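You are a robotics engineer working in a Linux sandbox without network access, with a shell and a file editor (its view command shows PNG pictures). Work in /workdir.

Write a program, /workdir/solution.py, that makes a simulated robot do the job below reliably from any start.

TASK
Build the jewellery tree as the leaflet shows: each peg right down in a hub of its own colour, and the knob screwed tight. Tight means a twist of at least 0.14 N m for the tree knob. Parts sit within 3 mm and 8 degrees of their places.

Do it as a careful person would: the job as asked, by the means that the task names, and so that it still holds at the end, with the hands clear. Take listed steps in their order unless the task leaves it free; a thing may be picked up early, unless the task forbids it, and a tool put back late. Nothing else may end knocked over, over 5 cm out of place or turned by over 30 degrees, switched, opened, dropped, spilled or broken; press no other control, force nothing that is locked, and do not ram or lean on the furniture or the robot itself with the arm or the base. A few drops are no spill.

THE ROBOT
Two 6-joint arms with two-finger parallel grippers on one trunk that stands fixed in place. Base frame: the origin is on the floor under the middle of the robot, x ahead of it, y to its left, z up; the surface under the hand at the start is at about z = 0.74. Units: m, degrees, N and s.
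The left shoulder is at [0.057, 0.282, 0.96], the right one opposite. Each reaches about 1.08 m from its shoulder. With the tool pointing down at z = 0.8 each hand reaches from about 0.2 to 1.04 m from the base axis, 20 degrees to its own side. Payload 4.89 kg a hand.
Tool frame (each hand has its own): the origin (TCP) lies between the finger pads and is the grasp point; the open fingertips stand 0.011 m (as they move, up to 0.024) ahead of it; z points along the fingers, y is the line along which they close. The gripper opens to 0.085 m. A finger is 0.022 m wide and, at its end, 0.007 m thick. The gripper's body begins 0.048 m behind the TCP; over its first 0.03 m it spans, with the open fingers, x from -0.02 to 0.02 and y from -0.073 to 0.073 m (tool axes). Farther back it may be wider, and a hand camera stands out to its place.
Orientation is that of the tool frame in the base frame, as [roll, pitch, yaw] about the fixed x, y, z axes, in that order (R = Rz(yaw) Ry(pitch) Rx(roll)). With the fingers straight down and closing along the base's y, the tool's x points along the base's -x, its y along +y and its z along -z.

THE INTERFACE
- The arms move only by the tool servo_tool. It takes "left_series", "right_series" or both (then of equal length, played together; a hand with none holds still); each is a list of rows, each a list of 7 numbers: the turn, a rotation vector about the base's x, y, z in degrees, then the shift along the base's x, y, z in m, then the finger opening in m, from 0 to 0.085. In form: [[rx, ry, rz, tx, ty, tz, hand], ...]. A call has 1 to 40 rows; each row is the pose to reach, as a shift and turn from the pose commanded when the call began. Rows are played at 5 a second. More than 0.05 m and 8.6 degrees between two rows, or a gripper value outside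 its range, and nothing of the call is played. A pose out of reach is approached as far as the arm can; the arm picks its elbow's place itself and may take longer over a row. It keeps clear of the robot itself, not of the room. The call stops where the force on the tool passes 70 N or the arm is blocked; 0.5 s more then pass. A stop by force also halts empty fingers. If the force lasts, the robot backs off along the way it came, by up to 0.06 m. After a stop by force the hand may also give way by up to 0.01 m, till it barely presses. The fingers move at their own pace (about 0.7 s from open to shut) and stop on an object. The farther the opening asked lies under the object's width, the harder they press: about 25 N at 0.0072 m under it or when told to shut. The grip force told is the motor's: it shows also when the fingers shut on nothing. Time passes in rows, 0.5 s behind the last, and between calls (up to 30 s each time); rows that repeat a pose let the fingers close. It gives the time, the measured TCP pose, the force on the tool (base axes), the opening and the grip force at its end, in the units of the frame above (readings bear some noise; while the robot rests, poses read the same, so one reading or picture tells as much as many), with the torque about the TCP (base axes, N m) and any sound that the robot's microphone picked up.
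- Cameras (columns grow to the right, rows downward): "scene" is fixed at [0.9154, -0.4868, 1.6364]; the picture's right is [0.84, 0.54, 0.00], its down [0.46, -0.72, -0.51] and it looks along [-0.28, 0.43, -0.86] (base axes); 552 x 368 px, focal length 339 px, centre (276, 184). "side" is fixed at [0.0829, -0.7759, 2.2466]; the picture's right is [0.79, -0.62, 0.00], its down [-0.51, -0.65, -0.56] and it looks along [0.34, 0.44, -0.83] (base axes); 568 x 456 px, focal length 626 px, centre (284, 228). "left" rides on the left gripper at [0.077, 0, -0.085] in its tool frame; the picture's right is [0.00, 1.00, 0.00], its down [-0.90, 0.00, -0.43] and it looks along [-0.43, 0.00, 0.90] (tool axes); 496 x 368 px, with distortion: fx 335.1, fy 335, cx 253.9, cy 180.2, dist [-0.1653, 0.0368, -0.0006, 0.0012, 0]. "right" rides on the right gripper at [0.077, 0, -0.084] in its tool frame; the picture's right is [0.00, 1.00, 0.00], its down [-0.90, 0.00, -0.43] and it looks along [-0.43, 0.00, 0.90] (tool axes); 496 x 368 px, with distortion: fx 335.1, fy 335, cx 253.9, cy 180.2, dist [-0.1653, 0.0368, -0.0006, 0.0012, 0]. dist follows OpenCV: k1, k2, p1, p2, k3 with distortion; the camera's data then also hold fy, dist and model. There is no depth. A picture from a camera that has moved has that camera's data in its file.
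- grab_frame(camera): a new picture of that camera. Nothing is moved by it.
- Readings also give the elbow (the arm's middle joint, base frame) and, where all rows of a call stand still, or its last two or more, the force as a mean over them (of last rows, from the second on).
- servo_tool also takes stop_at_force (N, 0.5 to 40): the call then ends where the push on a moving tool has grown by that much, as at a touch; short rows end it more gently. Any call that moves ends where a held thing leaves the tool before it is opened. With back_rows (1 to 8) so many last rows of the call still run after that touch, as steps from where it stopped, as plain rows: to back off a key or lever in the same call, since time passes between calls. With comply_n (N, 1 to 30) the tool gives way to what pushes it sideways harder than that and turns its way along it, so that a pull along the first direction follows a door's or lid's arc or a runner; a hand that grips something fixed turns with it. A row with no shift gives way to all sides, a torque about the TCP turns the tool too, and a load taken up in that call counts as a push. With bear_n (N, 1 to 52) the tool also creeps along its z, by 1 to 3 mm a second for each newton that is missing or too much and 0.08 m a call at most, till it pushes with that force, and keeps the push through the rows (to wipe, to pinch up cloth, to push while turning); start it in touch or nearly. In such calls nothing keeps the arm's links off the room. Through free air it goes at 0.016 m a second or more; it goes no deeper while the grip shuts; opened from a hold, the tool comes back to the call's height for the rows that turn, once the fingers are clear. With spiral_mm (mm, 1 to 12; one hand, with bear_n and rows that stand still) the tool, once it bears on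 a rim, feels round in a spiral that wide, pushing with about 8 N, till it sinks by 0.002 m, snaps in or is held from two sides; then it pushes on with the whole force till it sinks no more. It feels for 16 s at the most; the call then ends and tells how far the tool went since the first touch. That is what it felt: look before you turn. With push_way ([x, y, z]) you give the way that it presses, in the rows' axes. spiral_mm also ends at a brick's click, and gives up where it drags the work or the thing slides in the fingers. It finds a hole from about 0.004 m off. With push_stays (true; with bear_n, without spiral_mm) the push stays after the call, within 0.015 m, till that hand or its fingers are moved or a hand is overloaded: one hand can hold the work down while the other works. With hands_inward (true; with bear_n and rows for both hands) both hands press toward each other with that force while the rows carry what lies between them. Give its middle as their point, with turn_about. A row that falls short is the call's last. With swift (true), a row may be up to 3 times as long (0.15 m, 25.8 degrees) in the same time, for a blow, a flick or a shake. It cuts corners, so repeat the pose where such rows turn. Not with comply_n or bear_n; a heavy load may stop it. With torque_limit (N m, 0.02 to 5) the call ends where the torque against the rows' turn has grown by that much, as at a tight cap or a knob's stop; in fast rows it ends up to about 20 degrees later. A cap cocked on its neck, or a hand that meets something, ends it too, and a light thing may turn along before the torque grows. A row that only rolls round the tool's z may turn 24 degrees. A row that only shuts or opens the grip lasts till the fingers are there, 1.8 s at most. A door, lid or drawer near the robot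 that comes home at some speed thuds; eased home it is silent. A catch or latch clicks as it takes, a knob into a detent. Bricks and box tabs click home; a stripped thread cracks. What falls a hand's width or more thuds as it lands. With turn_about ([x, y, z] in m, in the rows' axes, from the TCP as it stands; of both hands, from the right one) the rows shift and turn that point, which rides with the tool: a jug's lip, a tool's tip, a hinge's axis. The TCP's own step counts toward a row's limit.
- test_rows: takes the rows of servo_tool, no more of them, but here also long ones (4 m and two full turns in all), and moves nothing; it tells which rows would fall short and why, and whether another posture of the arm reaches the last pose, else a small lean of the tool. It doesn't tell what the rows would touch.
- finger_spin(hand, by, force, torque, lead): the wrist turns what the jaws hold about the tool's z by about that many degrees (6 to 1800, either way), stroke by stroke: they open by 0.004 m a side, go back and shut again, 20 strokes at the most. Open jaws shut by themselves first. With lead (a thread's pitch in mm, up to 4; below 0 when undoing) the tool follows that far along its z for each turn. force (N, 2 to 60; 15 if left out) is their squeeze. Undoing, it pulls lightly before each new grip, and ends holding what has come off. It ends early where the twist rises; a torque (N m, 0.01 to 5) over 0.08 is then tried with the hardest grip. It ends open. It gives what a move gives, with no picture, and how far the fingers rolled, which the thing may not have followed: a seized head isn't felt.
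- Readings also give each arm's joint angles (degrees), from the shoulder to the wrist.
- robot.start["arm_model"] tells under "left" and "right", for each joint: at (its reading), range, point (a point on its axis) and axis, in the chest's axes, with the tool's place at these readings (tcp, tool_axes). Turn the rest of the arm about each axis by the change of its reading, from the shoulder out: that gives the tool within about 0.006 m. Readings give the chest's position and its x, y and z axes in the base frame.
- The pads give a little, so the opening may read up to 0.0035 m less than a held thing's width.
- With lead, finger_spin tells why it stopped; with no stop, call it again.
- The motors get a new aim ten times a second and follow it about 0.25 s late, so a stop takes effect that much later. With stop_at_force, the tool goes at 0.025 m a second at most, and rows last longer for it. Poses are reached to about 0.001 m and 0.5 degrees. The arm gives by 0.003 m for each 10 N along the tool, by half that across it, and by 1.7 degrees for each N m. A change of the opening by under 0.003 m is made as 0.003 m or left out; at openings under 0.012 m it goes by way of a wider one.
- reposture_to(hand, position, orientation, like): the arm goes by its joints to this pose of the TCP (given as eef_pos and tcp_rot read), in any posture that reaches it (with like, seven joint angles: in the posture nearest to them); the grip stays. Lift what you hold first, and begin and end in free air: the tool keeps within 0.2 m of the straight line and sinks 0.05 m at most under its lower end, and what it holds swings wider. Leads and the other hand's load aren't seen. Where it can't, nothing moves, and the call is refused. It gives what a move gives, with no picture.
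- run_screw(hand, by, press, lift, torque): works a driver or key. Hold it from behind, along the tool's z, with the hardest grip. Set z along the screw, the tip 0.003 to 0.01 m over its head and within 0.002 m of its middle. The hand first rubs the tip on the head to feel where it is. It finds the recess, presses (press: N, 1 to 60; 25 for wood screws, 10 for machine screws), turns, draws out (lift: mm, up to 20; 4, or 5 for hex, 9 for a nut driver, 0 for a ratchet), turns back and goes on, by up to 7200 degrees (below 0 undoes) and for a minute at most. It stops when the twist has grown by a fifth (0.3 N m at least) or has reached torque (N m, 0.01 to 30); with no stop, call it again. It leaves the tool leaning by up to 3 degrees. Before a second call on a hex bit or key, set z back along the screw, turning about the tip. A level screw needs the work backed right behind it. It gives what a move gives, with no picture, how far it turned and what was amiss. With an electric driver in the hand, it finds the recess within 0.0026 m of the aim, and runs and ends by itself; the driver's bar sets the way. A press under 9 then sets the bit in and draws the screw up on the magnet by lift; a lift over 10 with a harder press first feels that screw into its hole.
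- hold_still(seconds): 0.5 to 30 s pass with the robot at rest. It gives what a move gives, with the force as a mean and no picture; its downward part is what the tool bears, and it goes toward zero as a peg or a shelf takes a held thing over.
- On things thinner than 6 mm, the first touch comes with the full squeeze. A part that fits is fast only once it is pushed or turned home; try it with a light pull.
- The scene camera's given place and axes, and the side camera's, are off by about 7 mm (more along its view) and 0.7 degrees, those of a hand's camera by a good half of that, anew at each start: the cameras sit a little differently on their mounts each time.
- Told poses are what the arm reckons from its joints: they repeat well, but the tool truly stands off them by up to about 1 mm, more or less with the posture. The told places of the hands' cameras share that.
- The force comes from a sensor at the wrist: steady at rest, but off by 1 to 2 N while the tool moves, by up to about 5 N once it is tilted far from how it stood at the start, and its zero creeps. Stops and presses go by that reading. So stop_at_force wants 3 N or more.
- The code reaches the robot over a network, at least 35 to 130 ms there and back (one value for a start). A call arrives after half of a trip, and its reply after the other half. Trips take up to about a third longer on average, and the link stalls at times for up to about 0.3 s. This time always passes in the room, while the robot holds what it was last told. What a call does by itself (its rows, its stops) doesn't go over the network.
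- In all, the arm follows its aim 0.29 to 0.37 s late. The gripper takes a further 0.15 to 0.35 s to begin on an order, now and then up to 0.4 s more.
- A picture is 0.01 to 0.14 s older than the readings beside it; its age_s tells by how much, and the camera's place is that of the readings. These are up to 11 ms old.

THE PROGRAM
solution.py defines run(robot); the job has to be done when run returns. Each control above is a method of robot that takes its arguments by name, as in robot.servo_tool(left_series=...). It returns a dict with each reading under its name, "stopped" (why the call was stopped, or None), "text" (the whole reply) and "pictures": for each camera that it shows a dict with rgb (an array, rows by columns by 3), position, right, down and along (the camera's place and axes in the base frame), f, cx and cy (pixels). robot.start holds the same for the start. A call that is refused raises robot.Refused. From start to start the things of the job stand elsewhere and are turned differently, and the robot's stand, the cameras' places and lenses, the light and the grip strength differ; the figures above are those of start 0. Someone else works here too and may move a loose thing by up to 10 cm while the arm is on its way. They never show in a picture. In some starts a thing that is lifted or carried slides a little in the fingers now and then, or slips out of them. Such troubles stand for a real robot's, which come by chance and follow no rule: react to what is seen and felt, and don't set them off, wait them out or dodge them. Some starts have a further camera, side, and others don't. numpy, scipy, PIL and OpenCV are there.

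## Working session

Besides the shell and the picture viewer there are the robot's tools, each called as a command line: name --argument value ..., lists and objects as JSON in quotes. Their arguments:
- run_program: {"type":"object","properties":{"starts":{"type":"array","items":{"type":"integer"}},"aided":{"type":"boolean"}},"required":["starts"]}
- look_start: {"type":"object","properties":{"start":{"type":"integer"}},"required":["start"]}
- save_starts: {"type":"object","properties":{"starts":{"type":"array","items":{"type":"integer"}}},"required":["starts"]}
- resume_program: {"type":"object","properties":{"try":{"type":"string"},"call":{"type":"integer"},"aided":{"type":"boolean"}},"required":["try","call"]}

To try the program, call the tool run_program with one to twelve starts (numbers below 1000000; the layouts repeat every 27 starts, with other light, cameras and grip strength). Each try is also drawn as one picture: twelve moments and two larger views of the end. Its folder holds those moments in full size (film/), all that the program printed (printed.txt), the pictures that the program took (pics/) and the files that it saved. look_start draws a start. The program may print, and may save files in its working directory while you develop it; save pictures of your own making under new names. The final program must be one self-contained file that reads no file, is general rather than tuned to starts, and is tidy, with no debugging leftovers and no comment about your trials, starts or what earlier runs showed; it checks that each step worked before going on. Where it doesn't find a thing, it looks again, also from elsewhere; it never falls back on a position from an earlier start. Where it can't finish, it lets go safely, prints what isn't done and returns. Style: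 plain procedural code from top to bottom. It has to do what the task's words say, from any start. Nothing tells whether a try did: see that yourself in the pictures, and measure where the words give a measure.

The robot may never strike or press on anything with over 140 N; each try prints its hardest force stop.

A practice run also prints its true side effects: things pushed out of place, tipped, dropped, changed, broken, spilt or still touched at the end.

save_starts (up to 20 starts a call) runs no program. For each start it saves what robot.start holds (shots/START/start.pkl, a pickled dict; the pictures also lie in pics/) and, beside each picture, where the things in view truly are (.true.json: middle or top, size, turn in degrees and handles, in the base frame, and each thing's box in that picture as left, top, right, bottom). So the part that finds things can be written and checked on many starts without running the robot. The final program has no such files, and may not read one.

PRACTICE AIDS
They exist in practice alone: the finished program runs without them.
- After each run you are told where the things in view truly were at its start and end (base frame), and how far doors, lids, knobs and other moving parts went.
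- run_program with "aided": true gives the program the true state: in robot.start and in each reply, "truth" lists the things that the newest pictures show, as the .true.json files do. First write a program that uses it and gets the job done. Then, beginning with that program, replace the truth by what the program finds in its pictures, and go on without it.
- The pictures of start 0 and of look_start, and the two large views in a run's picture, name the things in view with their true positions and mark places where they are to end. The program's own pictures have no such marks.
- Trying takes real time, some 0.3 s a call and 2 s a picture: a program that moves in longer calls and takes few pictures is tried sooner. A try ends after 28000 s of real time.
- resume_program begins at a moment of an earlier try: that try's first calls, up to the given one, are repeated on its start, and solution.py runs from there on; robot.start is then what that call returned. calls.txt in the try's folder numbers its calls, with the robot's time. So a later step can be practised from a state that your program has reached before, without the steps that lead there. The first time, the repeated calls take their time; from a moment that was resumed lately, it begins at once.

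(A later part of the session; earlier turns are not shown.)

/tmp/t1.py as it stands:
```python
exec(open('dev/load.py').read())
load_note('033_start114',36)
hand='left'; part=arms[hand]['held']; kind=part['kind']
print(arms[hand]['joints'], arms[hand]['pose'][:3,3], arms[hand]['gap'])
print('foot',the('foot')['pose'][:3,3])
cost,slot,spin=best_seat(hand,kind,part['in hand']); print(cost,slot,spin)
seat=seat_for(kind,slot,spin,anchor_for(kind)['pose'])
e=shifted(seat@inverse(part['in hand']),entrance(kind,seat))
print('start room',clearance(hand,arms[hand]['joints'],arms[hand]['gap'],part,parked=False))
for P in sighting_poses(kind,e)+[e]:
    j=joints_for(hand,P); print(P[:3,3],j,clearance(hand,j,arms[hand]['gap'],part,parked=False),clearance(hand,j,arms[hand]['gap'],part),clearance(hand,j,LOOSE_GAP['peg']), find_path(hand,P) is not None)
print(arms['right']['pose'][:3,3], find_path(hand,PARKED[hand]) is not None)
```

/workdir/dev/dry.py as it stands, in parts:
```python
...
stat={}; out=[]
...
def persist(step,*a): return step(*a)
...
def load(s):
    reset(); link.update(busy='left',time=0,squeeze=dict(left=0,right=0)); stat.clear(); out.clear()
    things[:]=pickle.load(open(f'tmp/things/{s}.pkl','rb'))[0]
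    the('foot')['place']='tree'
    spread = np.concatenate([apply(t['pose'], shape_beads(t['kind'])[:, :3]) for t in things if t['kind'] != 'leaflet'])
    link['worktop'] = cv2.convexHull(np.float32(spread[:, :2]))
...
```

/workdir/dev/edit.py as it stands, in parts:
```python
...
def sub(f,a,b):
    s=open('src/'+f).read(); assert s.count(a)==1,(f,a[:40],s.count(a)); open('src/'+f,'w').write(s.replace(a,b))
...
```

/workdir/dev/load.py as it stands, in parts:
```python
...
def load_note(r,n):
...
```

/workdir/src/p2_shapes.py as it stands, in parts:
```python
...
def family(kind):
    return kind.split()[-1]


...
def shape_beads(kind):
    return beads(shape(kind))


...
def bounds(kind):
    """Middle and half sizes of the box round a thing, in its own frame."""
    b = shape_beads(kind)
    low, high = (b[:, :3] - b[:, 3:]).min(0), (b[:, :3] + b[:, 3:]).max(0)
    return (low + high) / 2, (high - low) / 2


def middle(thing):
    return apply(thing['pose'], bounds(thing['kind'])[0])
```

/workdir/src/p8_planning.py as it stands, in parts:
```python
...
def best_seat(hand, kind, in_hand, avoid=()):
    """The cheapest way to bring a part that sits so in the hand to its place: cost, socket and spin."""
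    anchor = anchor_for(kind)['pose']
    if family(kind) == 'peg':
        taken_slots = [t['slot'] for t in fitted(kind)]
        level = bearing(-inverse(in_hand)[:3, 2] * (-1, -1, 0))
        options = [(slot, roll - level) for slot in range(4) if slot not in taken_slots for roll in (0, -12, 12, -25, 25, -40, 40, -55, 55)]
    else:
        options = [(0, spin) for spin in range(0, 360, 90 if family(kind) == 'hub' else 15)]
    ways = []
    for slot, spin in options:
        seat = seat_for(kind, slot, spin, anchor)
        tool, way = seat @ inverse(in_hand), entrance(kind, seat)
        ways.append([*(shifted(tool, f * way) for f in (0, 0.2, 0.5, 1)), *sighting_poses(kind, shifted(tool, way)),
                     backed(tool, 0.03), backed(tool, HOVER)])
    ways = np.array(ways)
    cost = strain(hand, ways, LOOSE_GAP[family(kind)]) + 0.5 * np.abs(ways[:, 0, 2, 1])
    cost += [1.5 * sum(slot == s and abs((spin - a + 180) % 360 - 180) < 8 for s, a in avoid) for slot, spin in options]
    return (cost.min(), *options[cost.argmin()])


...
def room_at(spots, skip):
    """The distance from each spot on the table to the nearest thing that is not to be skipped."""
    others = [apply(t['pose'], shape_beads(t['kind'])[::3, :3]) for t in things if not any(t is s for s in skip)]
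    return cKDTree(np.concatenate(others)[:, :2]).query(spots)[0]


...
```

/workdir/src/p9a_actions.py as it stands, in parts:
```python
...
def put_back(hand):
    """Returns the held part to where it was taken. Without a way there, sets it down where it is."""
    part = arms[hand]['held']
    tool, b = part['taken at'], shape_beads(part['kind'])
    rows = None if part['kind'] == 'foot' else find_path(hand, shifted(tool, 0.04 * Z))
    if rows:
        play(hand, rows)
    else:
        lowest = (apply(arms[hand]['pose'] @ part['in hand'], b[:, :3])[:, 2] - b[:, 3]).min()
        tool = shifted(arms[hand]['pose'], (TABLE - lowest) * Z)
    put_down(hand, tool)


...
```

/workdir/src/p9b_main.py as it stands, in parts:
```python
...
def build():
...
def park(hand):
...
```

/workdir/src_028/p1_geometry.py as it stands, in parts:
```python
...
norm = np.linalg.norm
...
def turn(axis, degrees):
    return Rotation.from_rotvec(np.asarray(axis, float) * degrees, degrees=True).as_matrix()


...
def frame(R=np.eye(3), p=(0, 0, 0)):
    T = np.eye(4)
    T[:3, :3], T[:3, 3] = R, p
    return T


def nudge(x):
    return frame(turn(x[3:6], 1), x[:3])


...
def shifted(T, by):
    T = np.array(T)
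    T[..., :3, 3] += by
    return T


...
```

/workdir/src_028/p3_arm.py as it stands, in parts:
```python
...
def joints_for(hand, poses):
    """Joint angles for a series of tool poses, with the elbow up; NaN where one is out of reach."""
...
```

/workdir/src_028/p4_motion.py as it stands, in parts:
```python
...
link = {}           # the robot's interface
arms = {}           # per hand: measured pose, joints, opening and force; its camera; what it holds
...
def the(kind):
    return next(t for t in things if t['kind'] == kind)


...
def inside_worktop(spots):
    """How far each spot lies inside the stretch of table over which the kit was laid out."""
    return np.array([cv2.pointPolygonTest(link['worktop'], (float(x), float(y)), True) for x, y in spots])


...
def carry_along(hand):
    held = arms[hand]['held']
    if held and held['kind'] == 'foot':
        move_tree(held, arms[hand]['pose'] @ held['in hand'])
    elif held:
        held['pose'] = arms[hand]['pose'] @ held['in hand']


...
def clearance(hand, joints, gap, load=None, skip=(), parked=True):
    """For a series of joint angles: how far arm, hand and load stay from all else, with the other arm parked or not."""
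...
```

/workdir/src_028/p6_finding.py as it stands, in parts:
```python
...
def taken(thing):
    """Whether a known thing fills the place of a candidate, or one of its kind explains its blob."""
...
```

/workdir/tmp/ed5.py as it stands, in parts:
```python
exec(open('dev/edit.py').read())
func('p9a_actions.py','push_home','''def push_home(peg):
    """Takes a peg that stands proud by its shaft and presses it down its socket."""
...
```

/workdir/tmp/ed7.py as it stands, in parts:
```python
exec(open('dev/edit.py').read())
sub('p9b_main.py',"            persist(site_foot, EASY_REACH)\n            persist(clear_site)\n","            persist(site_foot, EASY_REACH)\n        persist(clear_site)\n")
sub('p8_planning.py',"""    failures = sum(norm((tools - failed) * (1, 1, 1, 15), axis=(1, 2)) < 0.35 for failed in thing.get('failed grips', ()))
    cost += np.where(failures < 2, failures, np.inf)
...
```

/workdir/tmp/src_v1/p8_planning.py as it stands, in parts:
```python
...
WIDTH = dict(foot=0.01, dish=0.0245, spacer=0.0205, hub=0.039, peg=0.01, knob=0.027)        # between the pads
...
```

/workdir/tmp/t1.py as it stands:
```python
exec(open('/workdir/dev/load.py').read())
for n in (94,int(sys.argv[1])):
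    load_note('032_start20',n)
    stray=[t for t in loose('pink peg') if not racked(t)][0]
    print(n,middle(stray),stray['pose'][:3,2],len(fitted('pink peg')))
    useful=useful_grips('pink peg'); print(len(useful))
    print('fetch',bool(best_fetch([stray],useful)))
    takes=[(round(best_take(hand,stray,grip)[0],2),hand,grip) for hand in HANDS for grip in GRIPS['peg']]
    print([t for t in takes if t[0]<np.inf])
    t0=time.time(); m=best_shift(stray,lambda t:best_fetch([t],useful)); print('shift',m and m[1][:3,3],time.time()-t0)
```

```bash
cd /workdir && cat dev/dry.py dev/dryall.sh; cat src/p2_shapes.py
```

```text
exec(open('dev/load.py').read())
np.set_printoptions(precision=3,suppress=True,linewidth=200)
def note(*a,**k): pass
stat={}; out=[]
def play(hand,poses,opening=None,**limits):
    arm=arms[hand]; poses=list(poses)
    if opening is not None: arm['opening']=opening; arm['gap']=opening if opening else stat['w']
    q=joints_for(hand,poses)
    if np.isnan(q).any():
        import traceback; out.append('UNREACHABLE(%s)'%','.join(f.name for f in traceback.extract_stack()[-4:-1])); q=np.r_[[arm['joints']],q[~np.isnan(q[:,0])]]
    arm['pose'],arm['joints'],arm['force']=poses[-1],q[-1],np.zeros(3); stat['rows']=stat.get('rows',0)+len(poses)
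    carry_along(hand)
    return False
def take_view(h): return None
def still_there(v,t): return True
def measure_held(*a,**k): return 0
def register(*a): pass
def measure_tree(*a,**k): return True
def find_foot(*a): return True
def measure_square(*a): pass
def measure_socket(views,hub,slot):
    c=hub['kind'].split()[0]; return (c+' peg',slot) in stat and dict(kind=c+' peg',place='tree',slot=slot,proud=0,pose=seat_for(c+' peg',slot,0,hub['pose']))
def first_survey(): pass
def fit_well(*a): return 1
def persist(step,*a): return step(*a)
def thread(hand,seat):
    arms[hand]['held']['tight']=True; k=arms[hand]['held']['kind']; stat[k,arms[hand]['held']['slot']]=1; glide(hand,seat@inverse(arms[hand]['held']['in hand'])); let_go(hand,'tree',seat)
    out.append((k[0]+'%d'%stat['g'] if 'peg' in k else k.split()[-1][:2])+hand[0].upper()+('%.1f'%stat['c'] if stat['c']>0.6 else '')); return True
press=screw=thread
_sh=shift
def shift(take,p): out.append('S'+take[1]['kind'].split()[-1][0]); _sh(take,p)
_gr=grasp
def grasp(h,t,own): stat['g']=round(math.degrees(math.acos(np.clip(-own[2,2],-1,1)))); stat['w']=WIDTH[family(t['kind'])]; return _gr(h,t,own)
_mf=move_foot
def move_foot(*a): out.append('F%.0f'%(1000*a[-1])); _mf(*a)
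_bs=best_seat
def best_seat(*a,**k):
    r=_bs(*a,**k); stat['c']=r[0]; return r
def load(s):
    reset(); link.update(busy='left',time=0,squeeze=dict(left=0,right=0)); stat.clear(); out.clear()
    things[:]=pickle.load(open(f'tmp/things/{s}.pkl','rb'))[0]
    the('foot')['place']='tree'
    spread = np.concatenate([apply(t['pose'], shape_beads(t['kind'])[:, :3]) for t in things if t['kind'] != 'leaflet'])
    link['worktop'] = cv2.convexHull(np.float32(spread[:, :2]))
for s in ([int(a) for a in sys.argv[1:]] or range(27)):
    load(s); t0=time.time(); p0=the('foot')['pose'][:2,3]
    try: build(); park(link['busy'])
    except Trouble as e: out.append('TROUBLE '+str(e))
    print(s,p0,the('foot')['pose'][:2,3],'%.0fs'%(time.time()-t0),stat['rows'],' '.join(out),flush=True)
cd /workdir
(OMP_NUM_THREADS=1 timeout 570 python dev/dry.py $(seq 0 2 26) > tmp/dry_a.txt 2>&1 &  OMP_NUM_THREADS=1 timeout 570 python dev/dry.py $(seq 1 2 26) > tmp/dry_b.txt 2>&1; wait); cat tmp/dry_a.txt tmp/dry_b.txt | sort -n
# ---------------------------------------------------------------- the kit, as in the leaflet

TABLE = 0.74
TIERS = ('teal', 'pink', 'yellow')
STEPS = ['dish'] + [kind for c in TIERS for kind in ['spacer', c + ' hub'] + 4 * [c + ' peg']] + ['knob']
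PEG_LENGTH = dict(teal=0.11, pink=0.09, yellow=0.07)
SOCKET_BEARING = dict(teal=45, pink=0, yellow=45)       # from a face of the square bore
SOCKET_MOUTH = np.array([0.0283, 0.0, 0.0212])
SOCKET_RISE = 40.0
SOCKET_DEPTH = 0.0173
PEG_RADIUS, BALL_RADIUS = 0.005, 0.0073
RACK_HEIGHT = 0.019                                     # of a peg's axis on its rack
RACK_NOTCHES = (-0.064, -0.02, 0.02, 0.064)
FOOT_RADIUS, ROD_SHOULDER, ROD_TOP = 0.0675, 0.2515, 0.268
HEIGHT = dict(foot=0.022, dish=0.024, spacer=0.036, hub=0.034, knob=0.026)
WIDTH = dict(foot=0.01, dish=0.0245, spacer=0.0205, hub=0.039, peg=0.01, knob=0.027)        # between the pads
LEAFLET_WIDTH, LEAFLET_LEAN = 0.44, 33.0
THREAD_PITCH = 0.0015
HUB_PLAY = 4.0                                          # either way, about the square rod


def family(kind):
    return kind.split()[-1]


def socket(colour, k):
    """Frame of a hub's socket: the origin in its mouth, z pointing out of it."""
    swing = turn(Z, SOCKET_BEARING[colour] + 90 * k)
    return frame(swing @ turn(Y, 90 - SOCKET_RISE), swing @ SOCKET_MOUTH)


@functools.cache
def shape(kind):
    """The solids of a thing. The origin is the middle of its underside, or a peg's tip; z is its axis."""
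    colour, sort = kind.split()[0], family(kind)
    up = lambda z: (0, 0, z)
    quarters = [turn(Z, 90 * k) for k in range(4)]
    if sort == 'foot':
        a, neck = 0.0049, ROD_SHOULDER + 0.0042
        solids = [cone(up(0), up(HEIGHT['foot']), FOOT_RADIUS, sides=4), block(up(ROD_SHOULDER / 2), (a, a, ROD_SHOULDER / 2)),
                  cone(up(ROD_SHOULDER), up(neck), a, 0.0033, rims=(0, 0), sides=0),
                  cone(up(neck), up(ROD_TOP - 0.0015), 0.0036, rims=(0, 0), sides=10),
                  cone(up(ROD_TOP - 0.0015), up(ROD_TOP), 0.0036, 0.0028, rims=(0, 1), sides=0)]
        for R in quarters:
            solids += [crease(R @ (a, a, 0.03), R @ (a, a, ROD_SHOULDER), 50),
                       crease(R @ (a, -0.9 * a, ROD_SHOULDER), R @ (a, 0.9 * a, ROD_SHOULDER), 12),
                       crease(R @ (a, a, ROD_SHOULDER), R @ (0.0027, 0.0027, neck), 3)]
        return solids
    if sort == 'square':
        a = 0.0049
        return [block(up(-0.0002), (a, a, 0.0002))] + [crease(R @ (a, -0.85 * a, 0), R @ (a, 0.85 * a, 0), 14) for R in quarters]
    if sort == 'dish':
        return [cone(up(0.0005), up(0.0044), 0.022, 0.038, rims=(0, 1), sides=0),
                cone(up(0.0044), up(0.0117), 0.038, 0.0466, rims=(0, 1), sides=2),
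                cone(up(0), up(HEIGHT['dish']), 0.012, rims=(0, 1), sides=6), ring(up(HEIGHT['dish']), Z, 0.0074)]
    if sort == 'spacer':
        return [cone(up(0), up(HEIGHT['spacer']), 0.0103, sides=16),
                ring(up(0), Z, 0.0073), ring(up(HEIGHT['spacer']), Z, 0.0073)]
    if sort == 'knob':
        return [cone(up(0), up(0.017), 0.0138), cone(up(0.017), up(0.0222), 0.0138, 0.0102, rims=(0, 1), sides=2),
                cone(up(0.0222), up(HEIGHT['knob']), 0.0102, 0.003, rims=(0, 0), sides=2)]
    if sort == 'hub':
        top, a = HEIGHT['hub'], 0.0053
        solids = [cone(up(0), up(0.003), 0.017, 0.02, rims=(1, 0), sides=0),
                  cone(up(0.003), up(top - 0.003), 0.02),
                  cone(up(top - 0.003), up(top), 0.02, 0.017, rims=(0, 1), sides=0)]
        for k, R in enumerate(quarters):
            mouth, axis = socket(colour, k)[:3, 3], socket(colour, k)[:3, 2]
            solids += [cone(mouth - 0.016 * axis, mouth, 0.00815, rims=(0, 1)), ring(mouth, axis, 0.0052)]
            solids += [crease(R @ (a, -0.8 * a, z), R @ (a, 0.8 * a, z), 5) for z in (0, top)]
        return solids
    if sort == 'leaflet':
        w, lean = LEAFLET_WIDTH / 2, turn(Y, LEAFLET_LEAN)
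        return [block(lean @ (0.055, 0, 0.16), (0.062, w + 0.008, 0.16), lean)]
    length = PEG_LENGTH[colour]
    if sort == 'peg':
        return [cone(up(0), up(length - BALL_RADIUS), PEG_RADIUS, rims=(1, 0), sides=24),
                ball(up(length - BALL_RADIUS), BALL_RADIUS)]
    if sort == 'rack':
        solids = [block(up(0.0025), (0.3 * length, 0.086, 0.0025))]
        for x in (-0.22 * length, 0.22 * length):
            solids.append(block((x, 0, 0.007), (0.0047, 0.082, 0.007)))
            solids += [block((x, y, 0.016), (0.0047, half, 0.003))
                       for y, half in ((-0.0765, 0.0055), (-0.042, 0.015), (0, 0.013), (0.042, 0.015), (0.0765, 0.0055))]
        return solids


@functools.cache
def shape_beads(kind):
    return beads(shape(kind))


@functools.cache
def bounds(kind):
    """Middle and half sizes of the box round a thing, in its own frame."""
    b = shape_beads(kind)
    low, high = (b[:, :3] - b[:, 3:]).min(0), (b[:, :3] + b[:, 3:]).max(0)
    return (low + high) / 2, (high - low) / 2


def middle(thing):
    return apply(thing['pose'], bounds(thing['kind'])[0])
```

```bash
cd /workdir && cp -r src src_033 && cat > /tmp/e.py <<'E'
exec(open('dev/edit.py').read())
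sub('p8_planning.py',"""    cost += [1.5 * sum(slot == s""","""    loaded = clearance(hand, joints_for(hand, ways[:, 4:6]), WIDTH[family(kind)], {'kind': kind, 'in hand': in_hand})
    cost[loaded.reshape(-1, 2).min(1) < 0.005] = np.inf             # at the sighting poses
    cost += [1.5 * sum(slot == s""")
sub('p9a_actions.py','''    """Returns the held part to where it was taken. Without a way there, sets it down where it is."""
    part = arms[hand]['held']
    tool, b = part['taken at'], shape_beads(part['kind'])
''','''    """Returns the held part to where it was taken, to be taken otherwise. Without a way there, sets it down where it is."""
    part = arms[hand]['held']
    tool, b = part['taken at'], shape_beads(part['kind'])
    part.setdefault('failed grips', []).append(tool)
''')
E
python /tmp/e.py && python /tmp/t1.py && bash dev/dryall.sh | cut -c1-260
```

```text
[ -10.2   32.8   95.    99.7   97.4 -156.9] [0.585 0.409 0.818] 0.0099
foot [ 0.719 -0.024  0.74 ]
inf 3 -16.999962527978642
start room [0.033]
[ 0.796 -0.018  0.961] [[ 19.536  45.292  58.142 117.843  82.283 153.811]] [0.017] [0.017] [0.017] True
[ 0.713 -0.105  0.976] [[ 27.956  41.602  62.579 119.538  84.45  162.002]] [0.029] [0.029] [0.028] True
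[ 0.763 -0.071  0.902] [[ 24.046  48.     62.302 125.259  83.427 158.207]] [-0.017] [-0.017] [-0.017] False
[ 0.45 -0.5   1.12] True
0 [0.711 0.017] [0.711 0.017] 36s 2588 diL spL huR Sk t48L t48L t48L t57L spR huR p66L p66L p66L p66L spR huR y48R y48R y48R Sp y66R knL
1 [0.781 0.088] [0.66 0.06] 29s 2362 diR spR huR F14 t48L t48L t48L t48L spL huR p66L p66L p76L0.7 p76L0.7 spR huR y48R y48R y48R y57R0.6 knL
2 [ 0.597 -0.074] [ 0.597 -0.074] 34s 2065 diR spR huR t48L t48L t48L t48L spR huR p57L p66L p66L p66L spL huR y48R y48R y48R y48R knL
3 [0.796 0.08 ] [0.7  0.02] 45s 2864 diL spL huR F14 t48L t48L t48L t57L spL huR p76L0.6 p76L0.6 Sp p48L Sp p48L spR huR y48R y48R y48R Sp y66R Sk knR
4 [ 0.751 -0.139] [ 0.66 -0.02] 45s 2749 diL spL huR F14 Sk t48L t48L t48L t48L spL huR p66L p66L p66L Sp p48L spR huR y48R y48R Sp y48R Sp y48R knR
5 [0.844 0.055] [0.7  0.02] 36s 2528 diL spL huL F14 t57L t57L t48L t48L spR huR p76L0.6 p76L0.6 p76L0.8 Sp p48L spR huR y48R y48R y48R y48R0.8 knL
6 [ 0.719 -0.024] [ 0.719 -0.024] 32s 2258 diL spL huL t48L t48L t48L t57L1.0 spR huR p66L p57L p66L p57L spL huR y48R y48R y48R Sp y66R knL
7 [0.787 0.166] [ 0.68 -0.08] 47s 2832 diR spL huL F55 t48L t57L t48L t57L0.6 spL huR p90L0.9 p90L1.2 Sp p57L Sp p66L spL huR y48R y48R y48R y48R Sk knL
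8 [0.834 0.052] [0.66 0.06] 35s 2536 diL spL huR F14 t48L t48L t48L t48L spR huR p90L0.9 p76L0.6 p76L0.7 p76L1.3 spR huR y48R y48R y48R y66R knL
9 [0.79  0.097] [0.64 0.1 ] 38s 2340 diL spL huR F14 t48L t48L t48L t48L spR huR p66L p57L p57L p57L spR huR y48R y48R y48R y66R knL
10 [ 0.611 -0.034] [ 0.611 -0.034] 41s 2254 diR spR huR t48L t48L t48L t48L spR huR p66L p66L p66L p66L spR huR y48R y48R y48R y48R knL
11 [0.745 0.083] [0.64 0.08] 35s 2443 diR spL huR F14 t48L t48L t48L t48L spL huR p66L p66L p66L p66L spR huR y48R y48R y48R y57R knL
12 [0.85  0.067] [0.7  0.02] 28s 2323 diL spL huL F14 t48L t48L t48L t57L spL huR p66L p66L p66L p66L spR huR y48R y48R y48R Sp y66R knL
13 [ 0.854 -0.093] [ 0.7  -0.02] 34s 2436 diR spR huR F14 Sk t48L t48L t48L t48L0.9 spR huR p66L p76L0.6 p76L0.6 p76L0.7 spR huR y48R y48R y48R y57R knR
14 [ 0.835 -0.042] [0.62 0.06] 52s 2772 diR spL huR F55 Sk t48L t48L t48L Sp t48L spR huR p76L0.6 p76L0.7 p76L0.7 Sp p48L spR huR y48R y48R y48R Sp y57R knR
15 [0.542 0.052] [0.542 0.052] 37s 2171 diR spR huR t48L t48L t48L t48L spL huR p57L p57L p57L p57L spL huR y48L y48R y48R y48R knL
16 [ 0.637 -0.04 ] [ 0.637 -0.04 ] 52s 2406 diL spR huR t48R t48L t48L t48L spR huR p90L0.9 p90L1.0 p76L0.7 p76L1.4 spL huR y48R y48R y48R y48R Sk knL
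17 [0.685 0.049] [0.685 0.049] 38s 2561 diR spL huR t48L t48L t41L t41L spL huR p76L0.6 p76L0.6 p76L0.6 p76L0.7 spL huR y57R y48R y57R y57R0.6 Sk knL
18 [ 0.706 -0.03 ] [ 0.706 -0.03 ] 35s 2398 diR spL huL t48L t48L t48L t57L spR huR p48L p57L p66L p66L spR huR y48R y48R y48R Sp y48R knL
19 [ 0.58  -0.154] [ 0.58  -0.154] 33s 2309 diR spR huL t48L t48L t48L t48L spL huR p66L p76L0.6 p76L0.6 p76L1.3 spR huR y48R y48R y48R y57R knL
20 [ 0.759 -0.129] [ 0.68 -0.04] 31s 2479 diL spL huR F14 t48L t48L t48L t48L0.9 spL huR p66L p57L p66L p66L spR huR y48R y48R y48R y57R knL
21 [0.689 0.03 ] [0.689 0.03 ] 35s 2457 diR spR huL Sk t48L t48L t48L t48L spR huR p57L p57L p57L p57L spR huR y48R y48R y48R Sp y57R knL
22 [ 0.694 -0.014] [ 0.694 -0.014] 37s 2374 diL spR huR t48L t48L t48L t48L1.0 spR huL p48L p57L p57L p48L spL huR y48R y48R y48R y48R1.3 knL
23 [ 0.711 -0.09 ] [ 0.68 -0.04] 32s 2397 diL spL huR F14 Sk t48L t48L t48L t57L spL huR p66L p66L p66L p66L spR huR y48R y48R y48R y48R knR
24 [ 0.95  -0.032] [ 0.7  -0.02] 42s 2730 diR spL huL F14 t48L t48L t48L t48L1.1 spR huR p66L p66L p66L p66L spR huR y48R y57R Sp y48R Sp y48R1.5 knL
25 [0.677 0.047] [0.677 0.047] 35s 2212 diR spR huR t48L t48L t48L t48L spL huR p57L p57L p66L p57L spL huR y48R y48R y48R y66R knL
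26 [ 0.811 -0.043] [ 0.7  -0.02] 41s 2734 diL spR huR F14 t48L t48L t48L t57L0.7 spL huR p57L p57L p66L p66L spR huR y48R Sp y48R Sp y48R Sp y48R1.5 Sk knR
```

```bash
cd /workdir && cat > dev/dry2.py <<'E'
import sys
args=sys.argv[1:]; sys.argv=sys.argv[:1]
src=open('dev/dry.py').read().split('for s in ([int')[0].replace("def persist(step,*a): return step(*a)\n","")
exec(src)
class R:
    class Refused(Exception): pass
def survey(): out.append('survey')
_pr=print
def print(*a,**k): out.append('<%s>'%a[0])
def measure_held(views,hand,trust_tilt):
    h=arms[hand]['held']
    if 'noised' not in h or h['noised'] is not h['taken at']:
        h['noised']=h['taken at']; h['in hand']=nudge(np.r_[rng.normal(0,0.0005,3)*(1,0.2,1),rng.normal(0,1.0,3)*(0.2,1,0.2)*(family(h['kind'])=='peg')])@h['in hand']; carry_along(hand)
    return 0
def jiggle():
    f=the('foot'); f['pose']=f['pose']@frame(turn(Z,rng.uniform(0,90)))
    movers=[t for t in things if family(t['kind']) in ('foot','dish','spacer','hub','knob')]
    for t in movers:
        if rng.random()<0.5:
            for _ in range(30):
                d=rng.uniform(-0.07,0.07,2); c=middle(t)[:2]+d
                if room_at(c[None],[t])[0]>norm(bounds(t['kind'])[1][:2])*0.8+0.012 and inside_worktop([c])[0]>0:
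                    t['pose']=shifted(t['pose'],(*d,0))
                    if t['pose'][2,2]>0.9: t['pose']=t['pose']@frame(turn(Z,rng.uniform(0,360)))
                    break
def one(seed):
    global rng
    rng=np.random.default_rng(seed); load(seed%27); link['robot']=R; jiggle(); t0=time.time(); p0=the('foot')['pose'][:2,3]
    try: build(); park(link['busy']); res='ok'
    except Trouble as e: out.append('TROUBLE '+str(e)); res='FAIL'
    _pr(seed,res,p0,the('foot')['pose'][:2,3],'%.0fs'%(time.time()-t0),stat['rows'],' '.join(out),flush=True)
if args and args[0]=='from':
    rng=np.random.default_rng(0); load(0); load_note(args[1],int(args[2])); link['robot']=R
    for t in things:
        if t['place']=='tree' and 'slot' in t: stat[t['kind'],t['slot']]=1
    try: build()
    except Trouble as e: out.append('TROUBLE '+str(e))
    _pr(' '.join(out))
else:
    for a in args: one(int(a))
E
python dev/dry2.py from 033_start114 33
(OMP_NUM_THREADS=1 nohup python dev/dry2.py $(seq 0 2 161) > tmp/dry2_a.txt 2>&1 &) ; (OMP_NUM_THREADS=1 nohup python dev/dry2.py $(seq 1 2 161) > tmp/dry2_b.txt 2>&1 &) ; sleep 400; cat tmp/dry2_?.txt | cut -c1-250
```

```text
t57L1.2 spL huR p66L p57L p66L p66L spR huR y48R y48R y48R y48R2.1 knL
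0 ok [0.726 0.049] [0.7 0. ] 44s 2755 diL spL huR F14 Sk t48L t48L t48L t48L0.9 spR huR p66L p66L p66L p66L spR huR y48R y48R y48R Sp y57R knR
2 ok [ 0.641 -0.131] [ 0.64 -0.1 ] 33s 2208 diR spR huR F14 t48L t48L t48L t48L0.8 spR huR p57L p66L p57L p66L spL huR y48R y48R y48R y48R knL
4 ok [ 0.751 -0.139] [ 0.66 -0.02] 38s 2736 diL spL huR F14 Sk t48L t48L t48L t57L spL huR p66L p66L p66L Sp p48L spR huR y48R y48R Sp y48R Sp y48R knR
6 ok [ 0.701 -0.041] [ 0.701 -0.041] 39s 2331 diL spR huR t48L t48L t48L t48L spL huR p66L p57L p66L p66L spR huR y48R y48R y48R y48R0.6 knL
8 ok [0.834 0.052] [0.68 0.04] 36s 2615 diL spL huR F14 t48L t48L t48L t48L spR huR p90L0.9 p76L0.6 Sp p48L Sp p48L spR huR y48R y48R y57R y57R knL
10 ok [ 0.613 -0.085] [ 0.613 -0.085] 42s 2274 diR spR huL t48L t48L t48L t57L spL huR p66L p66L p66L p66L spL huR y48R y48R y66R Sp y48R knL
12 ok [0.85  0.067] [0.7  0.02] 42s 2482 diL spL huR F14 t48L t48L t48L t48L spR huR p66L p66L p66L p66L spR huR y48R y48R y48R y48R1.0 knL
14 ok [0.864 0.009] [0.62 0.04] 51s 2543 diR spR huR F14 Sk t48L t48L t48L t41L spR huR p76L0.6 p76L0.6 p76L0.7 p76L0.8 spR huR y48R y48R y48R Sp y48R knR
16 ok [ 0.58  -0.061] [ 0.58  -0.061] 49s 2494 diL spR huR t48R t48L t48L t48L spL huR p90L0.9 p90L1.3 p76L0.6 Sp p48R spL huR y48R y48R y48R Sp y48R knL
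1 ok [0.781 0.088] [0.66 0.06] 40s 2410 diL spL huL F14 t48L t48L t48L t48L spL huR p66L p66L p66L p66L spR huR y48R y48R y48R y57R knL
3 ok [0.838 0.092] [0.7  0.02] 36s 2628 diR spR huR F14 t48L t48L t48L t57L spL huR p76L0.6 p76L0.6 Sp p57L Sp p57L spR huR y48R y48R y48R y48R0.6 knR
5 ok [0.844 0.055] [0.7  0.02] 30s 2556 diL spL huL F14 t57L t57L t48L t57L spR huR p76L0.6 p90L0.9 Sp p48L Sp p57L spR huR y48R y48R y48R y48R0.9 knL
7 ok [0.787 0.166] [ 0.68 -0.08] 36s 2811 diR spR huL F55 t48L t57L t57L t48L0.7 spL huR p90L0.9 p90L0.9 Sp p57L Sp p57L0.6 spL huR y48R y48R y48R Sp y48R Sk knL
9 ok [0.764 0.126] [0.64 0.1 ] 37s 2276 diR spR huR F14 t48L t48L t48L t48L spR huR p66L p57L p57L p57L spL huR y48R y48R y48R y66R knL
11 ok [0.759 0.017] [0.64 0.08] 38s 2465 diR spL huR F14 t48L t48L t48L t48L spL huR p66L p66L p66L p66L spR huR y48R y48R y48R y57R knL
13 ok [ 0.854 -0.093] [ 0.7  -0.02] 49s 2596 diR spR huR F14 Sk t48L t48L t48L t48L1.0 spR huR p66L p76L0.6 p76L0.6 p76L0.7 spR huR y48R y48R y48R y48R0.7 knR
15 ok [0.542 0.052] [0.542 0.052] 56s 2367 diR spR huR Sk t48L t48L t48L t48L spL huR p57L p57L p57L p57L spL huR y48L y48R y48R y48R knL
17 ok [0.693 0.031] [0.693 0.031] 43s 2499 diR spL huR t48L t48L t48L t48L spR huR p76L0.6 p76L0.6 Sp p48L Sp p48L spL huR y57R y48R y57R y66R Sk knL
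```

```bash
cd /workdir && cat src/p1_geometry.py src/p5_pictures.py
```

```text
"""Builds the jewellery tree: dish, three tiers of spacer, hub and four pegs, then the knob.

Parts are found by fitting their shapes to the hand cameras' pictures. Every move is planned
against a model of the arm, the hand and the things on the table. Units: m, degrees, N.
"""
import functools
import itertools
import math

import cv2
import numpy as np
from scipy.ndimage import map_coordinates
from scipy.sparse.csgraph import dijkstra
from scipy.spatial import cKDTree
from scipy.spatial.transform import Rotation

X, Y, Z = np.eye(3)
norm = np.linalg.norm


# ---------------------------------------------------------------- frames and solids

def unit(v):
    v = np.asarray(v, float)
    return v / np.maximum(norm(v, axis=-1, keepdims=True), 1e-12)


def turn(axis, degrees):
    return Rotation.from_rotvec(np.asarray(axis, float) * degrees, degrees=True).as_matrix()


def turn_of(R):
    return Rotation.from_matrix(R).as_rotvec(degrees=True)


def heading(degrees):
    return np.array([math.cos(math.radians(degrees)), math.sin(math.radians(degrees)), 0.0])


def bearing(v):
    return math.degrees(math.atan2(v[1], v[0]))


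def frame(R=np.eye(3), p=(0, 0, 0)):
    T = np.eye(4)
    T[:3, :3], T[:3, 3] = R, p
    return T


def nudge(x):
    return frame(turn(x[3:6], 1), x[:3])


def inverse(T):
    return frame(T[:3, :3].T, -T[:3, :3].T @ T[:3, 3])


def apply(T, P):
    return np.asarray(P) @ T[:3, :3].T + T[:3, 3]


def shifted(T, by):
    T = np.array(T)
    T[..., :3, 3] += by
    return T


def pointing(yaw, pitch=0.0):
    """Tool axes with the fingers down, then swung by pitch toward the heading yaw."""
    return turn(Z, yaw) @ turn(Y, -pitch) @ np.diag([-1.0, 1.0, -1.0])


def cone(a, b, ra, rb=None, rims=(1, 1), sides=8):
    """rims: which end circles show as edges; sides: edge points along each flank."""
    a, b = np.array(a, float), np.array(b, float)
    return dict(form='cone', a=a, b=b, axis=unit(b - a), length=norm(b - a),
                ra=ra, rb=ra if rb is None else rb, rims=rims, sides=sides)


def ball(centre, r):
    return dict(form='ball', a=np.array(centre, float), ra=r)


def block(centre, half, R=np.eye(3)):
    return dict(form='block', a=np.array(centre, float), half=np.array(half, float), R=R)


def ring(centre, axis, r):
    """A circular edge without a body."""
    return dict(form='ring', a=np.array(centre, float), axis=np.array(axis, float), ra=r)


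def crease(a, b, points=8):
    """A straight edge without a body."""
    return dict(form='crease', a=np.array(a, float), b=np.array(b, float), sides=points)


def circle(centre, axis, r, points):
    u = unit(np.cross(axis, X if abs(axis[0]) < 0.8 else Y))
    v = np.cross(axis, u)
    angle = np.linspace(0, 2 * np.pi, points, endpoint=False)[:, None]
    return centre + r * (np.cos(angle) * u + np.sin(angle) * v), np.cos(angle) * v - np.sin(angle) * u


def distance(solids, P):
    """Signed distance from each point to the nearest solid."""
    best = np.full(len(P), np.inf)
    for s in solids:
        o = P - s['a']
        if s['form'] == 'ball':
            best = np.minimum(best, norm(o, axis=1) - s['ra'])
            continue
        if s['form'] == 'block':
            out = np.abs(o @ s['R']) - s['half']
        elif s['form'] == 'cone':
            h = o @ s['axis']
            r = np.sqrt(np.maximum(np.einsum('ij,ij->i', o, o) - h * h, 0))
            out = np.c_[r - np.interp(h, [0, s['length']], [s['ra'], s['rb']]), np.maximum(-h, h - s['length'])]
        else:
            continue
        best = np.minimum(best, norm(np.maximum(out, 0), axis=1) + np.minimum(out.max(1), 0))
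    return best


def beads(solids):
    """Rows of x, y, z, radius: balls that fill the solids, with points on their corners and rims."""
    rows = []

    def add(P, r):
        rows.append(np.c_[P, np.broadcast_to(r, len(P))])

    for s in solids:
        if s['form'] == 'ball':
            add([s['a']], s['ra'])
        elif s['form'] == 'block':
            r = s['half'].min()
            ticks = [np.linspace(r - h, h - r, 1 + math.ceil(2 * (h - r) / max(r, 0.005) - 0.2)) for h in s['half']]
            add(s['a'] + np.array(list(itertools.product(*ticks))) @ s['R'].T, r)
            add(s['a'] + np.array(list(itertools.product(*[(-h, h) for h in s['half']]))) @ s['R'].T, 0.0)
        elif s['form'] == 'cone':
            r = min(s['ra'], s['rb'], s['length'] / 2)
            add(s['a'] + np.outer(np.linspace(r, s['length'] - r, math.ceil(s['length'] / max(r, 0.004))), s['axis']), r)
            for centre, radius in ((s['a'], s['ra']), (s['b'], s['rb'])):
                add(circle(centre, s['axis'], radius, 8 + int(500 * radius))[0], 0.0)
    return np.concatenate(rows)


def ray_depth(solids, eye, dirs, shrink=0.0):
    """How far each ray from the eye runs before it meets a solid."""
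    best = np.full(len(dirs), np.inf)
    with np.errstate(divide='ignore', invalid='ignore'):
        for s in solids:
            o = eye - s['a']
            if s['form'] == 'ball':
                m = -dirs @ o
                t = m - np.sqrt(m * m - o @ o + (s['ra'] - shrink) ** 2)
            elif s['form'] == 'block':
                o, d = o @ s['R'], dirs @ s['R']
                t1, t2 = (shrink - s['half'] - o) / d, (s['half'] - shrink - o) / d
                t = np.minimum(t1, t2).max(1)
                t = np.where(t < np.maximum(t1, t2).min(1), t, np.nan)
            elif s['form'] == 'cone':
                slope = (s['rb'] - s['ra']) / s['length']
                oz, dz = o @ s['axis'], dirs @ s['axis']
                r = s['ra'] - shrink + slope * oz
                A, B, C = 1 - dz * dz * (1 + slope ** 2), dirs @ o - (oz + r * slope) * dz, o @ o - oz * oz - r * r
                root = np.sqrt(B * B - A * C)
                t = np.full(len(dirs), np.nan)
                for q in ((-B - root) / A, (-B + root) / A):
                    t = np.fmin(t, np.where(np.abs(oz + q * dz - s['length'] / 2) < s['length'] / 2 - shrink, q, np.nan))
                for h in (shrink, s['length'] - shrink):
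                    q = (h - oz) / dz
                    t = np.fmin(t, np.where(A * q * q + 2 * B * q + C < 0, q, np.nan))
            else:
                continue
            best = np.fmin(best, np.where(t > 0, t, np.nan))
    return best


def contours(solids, eye):
    """Points and tangents of all edges and flanks of the solids as seen from the eye."""
    parts = []

    def round_edge(centre, axis, r):
        parts.append(circle(centre, axis, r, 24 if r < 0.0095 else 48 if r < 0.03 else 96))

    def straight_edge(a, b, n):
        parts.append((a + np.outer((np.arange(n) + 0.5) / n, b - a), np.tile(unit(b - a), (n, 1))))

    for s in solids:
        o = eye - s['a']
        if s['form'] == 'ring':
            round_edge(s['a'], s['axis'], s['ra'])
        elif s['form'] == 'crease':
            straight_edge(s['a'], s['b'], s['sides'])
        elif s['form'] == 'ball':
            q = s['ra'] ** 2 / (o @ o)
            round_edge(s['a'] + o * q, unit(o), s['ra'] * math.sqrt(max(1 - q, 0)))
        elif s['form'] == 'cone':
            for centre, r, shown in zip((s['a'], s['b']), (s['ra'], s['rb']), s['rims']):
                if shown:
                    round_edge(centre, s['axis'], r)
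            h = o @ s['axis']
            radial = o - h * s['axis']
            cos = (s['ra'] + (s['rb'] - s['ra']) * h / s['length']) / max(norm(radial), 1e-9)
            if s['sides'] and abs(cos) < 1:
                sideways = math.sqrt(1 - cos * cos) * np.cross(s['axis'], unit(radial))
                for n in (cos * unit(radial) + sideways, cos * unit(radial) - sideways):
                    straight_edge(s['a'] + s['ra'] * n, s['b'] + s['rb'] * n, s['sides'])
    return np.concatenate([p for p, _ in parts]), np.concatenate([t for _, t in parts])


# ---------------------------------------------------------------- pictures

PAINT = dict(dish=('yellow', 0.4, 3), spacer=('yellow', 0.24, 3), knob=('yellow', 0.17, 0.6), foot=('light', 0, 9), square=('light', 0, 9),
             teal=('teal', 0.25, 3), pink=('pink', 0.2, 3), yellow=('yellow', 0.45, 3))     # plane, least and most
ON_TABLE = np.diag([0.02, 0.02, 0.0002, 0.2, 0.2, 20])      # how far a fit may shift and turn a thing
TILTED = np.diag([0.02, 0.02, 0.0002, 12, 12, 20])
ANYWHERE = np.diag([0.02, 0.02, 0.01, 12, 12, 20])
MOUNT_SLACK = np.array([0.005] * 3 + [0.5] * 3)
VIEW_SLACK = np.array([0.0004] * 3 + [0.04] * 3)


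def make_view(hand, picture):
    """A hand camera's picture, with its lens, its told place and a plane for each colour of the kit."""
    arm = arms[hand]
    axes = Rotation.from_matrix(np.array([picture['right'], picture['down'], picture['along']]).T).as_matrix()
    rgb = cv2.GaussianBlur(np.asarray(picture['rgb'], np.float32), (0, 0), 0.6)
    logs = np.log(cv2.GaussianBlur(rgb, (0, 0), 0.6) + 8)
    tint = logs[..., [0, 2]] - logs[..., 1:2]
    red, blue = np.moveaxis(tint - np.median(tint[norm(tint, axis=2) < 0.2], 0), 2, 0)
    planes = dict(teal=(-red).clip(0), pink=(red + blue.clip(None, 0)).clip(0), yellow=(red.clip(None, 0) - blue).clip(0),
                  light=logs.min(2))
    lens = np.array([[picture['f'], 0, picture['cx']], [0, picture.get('fy', picture['f']), picture['cy']], [0, 0, 1]])
    return dict(hand=hand, rgb=rgb, planes=planes, lens=lens, dist=np.array(picture.get('dist', np.zeros(5)), float),
                told=frame(axes, picture['position']), tool=arm['pose'], gap=round(arm['gap'], 3), error=np.zeros(6))


def take_view(hand):
    return make_view(hand, link['robot'].grab_frame(camera=hand)['pictures'][hand])


def camera_of(view):
    return view['told'] @ nudge(arms[view['hand']]['mount error'] + view['error'])


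def pixels(view, C):
    """Where points given in the camera's frame show in the picture."""
    x, y = (np.clip(C[..., k] / np.maximum(C[..., 2], 1e-3), -1.5, 1.5) for k in (0, 1))
    k1, k2, p1, p2, k3 = view['dist']
    r2 = x * x + y * y
    gain = 1 + r2 * (k1 + r2 * (k2 + r2 * k3))
    bent = np.stack([x * gain + 2 * p1 * x * y + p2 * (r2 + 2 * x * x), y * gain + p1 * (r2 + 2 * y * y) + 2 * p2 * x * y], -1)
    return bent * np.diag(view['lens'])[:2] + view['lens'][:2, 2]


def project(view, P):
    return pixels(view, apply(inverse(camera_of(view)), P))


def rays(view, uv):
    xy = cv2.undistortPointsIter(np.reshape(uv, (-1, 1, 2)).astype(float), view['lens'], view['dist'], None, None, (3, 20, 1e-6))
    return unit(np.c_[xy.reshape(-1, 2), np.ones(len(xy))])


def in_picture(view, uv, rim=4):
    return ((uv > rim) & (uv < np.array(view['rgb'].shape[1::-1]) - 1 - rim)).all(-1)


def sample(image, uv):
    if image.ndim == 3:
        return np.stack([sample(image[..., k], uv) for k in range(image.shape[2])], -1)
    return map_coordinates(image, uv.reshape(-1, 2)[:, ::-1].T, order=1, mode='nearest').reshape(uv.shape[:-1])


def hidden(view, P, skip=None):
    """Which points lie behind the hand, the furniture or a known thing other than skip."""
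    eye = camera_of(view)[:3, 3]
    dirs, far = unit(P - eye), norm(P - eye, axis=1)
    behind = np.zeros(len(P), bool)
    screens = [(view['tool'], hand_shape(view['gap'])[6:], -0.001), (np.eye(4), furniture, 0)]
    for t in things:
        o = middle(t) - eye
        if t is not skip and ((o @ o - (dirs @ o) ** 2) < norm(bounds(t['kind'])[1]) ** 2).any():
            screens.append((t['pose'], shape(t['kind']), 0))
    for pose, solids, shrink in screens:
        behind |= ray_depth(solids, apply(inverse(pose), eye), dirs @ pose[:3, :3], shrink) < far - 0.001
    return behind


def outline(view, thing):
    """The edges of a thing that this view should show: points, pixels, outward normals, and which bound it."""
    solids, camera = shape(thing['kind']), camera_of(view)
    T = inverse(camera) @ thing['pose']
    eye = inverse(T)[:3, 3]
    P, tangent = contours(solids, eye)
    uv = pixels(view, apply(T, P))
    shown = in_picture(view, uv) & (ray_depth(solids, eye, unit(P - eye), 0.0001) > norm(P - eye, axis=1) - 0.001)
    if not shown.any():
        return None
    C, uv = apply(T, P[shown]), uv[shown]
    normal = unit(pixels(view, apply(T, (P + 1e-4 * tangent)[shown])) - uv)[:, ::-1] * (1, -1)
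    beside = rays(view, np.r_[uv + 2 * normal, uv - 2 * normal])
    ahead, back = np.isfinite(ray_depth(solids, eye, beside @ T[:3, :3])).reshape(2, -1)
    normal[ahead & ~back] *= -1
    free = ~hidden(view, apply(camera, beside * np.tile(norm(C, axis=1), 2)[:, None]), thing).reshape(2, -1).any(0)
    return dict(C=C[free], uv=uv[free], normal=normal[free], outer=(ahead != back)[free]) if free.any() else None


def find_edges(view, line, reach):
    """For each point of an outline: how many pixels off the nearest strong edge lies, and its strength."""
    steps = np.arange(-reach - 1, reach + 1.01, 0.25)
    along = line['normal'][:, ::-1] * (1, -1)
    across = line['uv'][:, None] + steps[:, None] * line['normal'][:, None]
    profile = sample(view['rgb'], np.array([across + k * along[:, None] for k in (-0.7, 0.7)])).mean(0)
    rise = profile[:, 6:] - profile[:, :-6]
    grey = rise.mean(2)
    power = np.sqrt(grey ** 2 + 2 * ((rise - grey[..., None]) ** 2).sum(2))
    before, here, after, steps = power[:, :-2], power[:, 1:-1], power[:, 2:], steps[4:-4]
    peaks = here * (here >= before) * (here > after)
    i, k = np.arange(len(here)), np.argmax(peaks * np.exp(-0.5 * (steps / reach) ** 2), 1)
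    fine = (before - after)[i, k] / np.minimum((before - 2 * here + after)[i, k], -1e-6)
    return steps[k] + 0.125 * fine.clip(-1, 1), peaks[i, k]


def fit(views, subjects, slack, reaches=(6, 4, 2.5, 2), calibrate=False):
    """Moves the subjects, and with calibrate the cameras, until their outlines lie on the views' edges."""
    starts = [(t['pose'], middle(t)) for t in subjects]
    first, count = slack.shape[1] * len(subjects), 6 * (len(HANDS) + len(views)) * calibrate
    z = np.zeros(first + count)
    if calibrate:
        z[first:] = np.r_[np.ravel([arms[h]['mount error'] / MOUNT_SLACK for h in HANDS]),
                          np.ravel([v['error'] / VIEW_SLACK for v in views])]
    for reach in reaches:
        slopes, offsets, weights = [np.zeros((0, len(z)))], [[]], [[]]
        for (i, view), (j, thing) in itertools.product(enumerate(views), enumerate(subjects)):
            line = outline(view, thing)
            if line is None:
                continue
            offset, strength = find_edges(view, line, reach)
            C, camera = line['C'], camera_of(view)
            G = np.stack([dot(pixels(view, C + 1e-5 * e) - line['uv'], line['normal']) for e in (X, Y, Z)], 1) / 1e-5
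            W, J = G @ camera[:3, :3].T, np.zeros((len(C), len(z)))
            J[:, j * slack.shape[1]:(j + 1) * slack.shape[1]] = np.c_[W, np.radians(np.cross(apply(camera, C) - middle(thing), W))] @ slack
            if calibrate:
                for k, size in ((HANDS.index(view['hand']), MOUNT_SLACK), (len(HANDS) + i, VIEW_SLACK)):
                    J[:, first + 6 * k:first + 6 * k + 6] = -np.c_[G, np.radians(np.cross(C, G))] * size
            slopes.append(J)
            offsets.append(offset)
            weights.append((strength / 14).clip(0, 1) ** 2)
        J, offset, weight = np.concatenate(slopes), np.concatenate(offsets), np.concatenate(weights)
        step = np.zeros_like(z)
        for scale in np.geomspace(reach, 0.25 * reach, 5):
            Jw = J.T * (weight / (1 + ((offset - J @ step) / scale) ** 2) ** 2 / (0.5 * reach) ** 2)
            step = np.linalg.solve(Jw @ J + np.eye(len(z)), Jw @ offset - z)
        z += step
        for thing, (pose, pivot), own in zip(subjects, starts, z[:first].reshape(len(subjects), -1)):
            thing['pose'] = shifted(nudge(slack @ own) @ shifted(pose, -pivot), pivot)
        if calibrate:
            for hand, own in zip(HANDS, z[first:].reshape(-1, 6)):
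                arms[hand]['mount error'] = own * MOUNT_SLACK
            for view, own in zip(views, z[first:].reshape(-1, 6)[len(HANDS):]):
                view['error'] = own * VIEW_SLACK


def support(views, thing):
    """For all points of a thing's outlines: whether it lies on an edge, has the right colour inside, and bounds it."""
    plane, least, most = PAINT[thing['kind'].split()[0]]
    brass = thing['kind'] in ('dish', 'spacer')         # it glints white in places, and in the hand it mirrors the room
    any_colour = plane == 'light' or brass and thing['place'] in HANDS
    rows = [np.zeros((0, 3))]
    for view in views:
        line = outline(view, thing)
        if line is None or not line['outer'].any():
            continue
        zoom = max(1, 0.2 / line['C'][:, 2].mean())
        offset, strength = find_edges(view, line, 1.75 * zoom)
        on_edge = (strength > 5) / (1 + (offset / (1.2 * zoom)) ** 4)
        inside, outside = (sample(view['planes'][plane], line['uv'] + k * zoom * line['normal']) for k in (-2.2, 2.2))
        level = np.percentile(inside[line['outer']], 60)
        inside = np.maximum(inside, level) if brass else inside
        painted = (inside - outside > 0.15 * level) * (least < level < most) | any_colour
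        rows.append(np.c_[on_edge, painted, line['outer']])
    on_edge, painted, outer = np.concatenate(rows).T
    return on_edge, painted, outer > 0


def agreement(views, thing):
    """How well the views bear out a thing's silhouette and its inner edges, and how many points they show."""
    on_edge, painted, outer = support(views, thing)
    return (on_edge * painted)[outer].sum() / max(outer.sum(), 1), on_edge[~outer].sum() / ((~outer).sum() + 10), outer.sum()


def evidence(views, thing):
    """The points that speak for a pose less those against it, and the share of the silhouette that is borne out."""
    on_edge, painted, outer = support(views, thing)
    bounding = (on_edge * (0.7 + 0.3 * painted))[outer]
    return (bounding - 0.5).sum() + 0.5 * (on_edge - 0.4)[~outer].sum(), bounding.sum() / (len(bounding) + 2)


def fit_well(views, thing, slack, enough=0.7):
    """Fits one thing from several beginnings and keeps the best, with a liking for small moves. Gives its score."""
    start, pivot, best = thing['pose'], middle(thing), (-np.inf, 0, None)
    beginnings = [(np.zeros(slack.shape[1]), reaches) for reaches in ((4, 2.5, 2), (8, 5, 3, 2), (14, 9, 6, 4, 2.5, 2))]
    beginnings += [(z * (1 + k / 12), (12, 8, 5, 3, 2, 2)) for k, z in enumerate(np.random.default_rng(0).normal(size=(36, slack.shape[1])))]
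    for k, (z, reaches) in enumerate(beginnings):
        if k % 6 == 3 and best[1] > enough:
            break
        thing['pose'] = shifted(nudge(slack @ z) @ shifted(start, -pivot), pivot)
        fit(views, [thing], slack, reaches)
        fit(views, [thing], 0.5 * slack, (2, 2))
        z = np.linalg.pinv(slack) @ np.r_[middle(thing) - pivot, turn_of(thing['pose'][:3, :3] @ start[:3, :3].T)]
        worth, score = evidence(views, thing)
        best = max(best, (worth - 2 * math.log1p(z @ z), score, thing['pose']), key=lambda b: b[0])
    thing['pose'] = best[2]
    return best[1]
```

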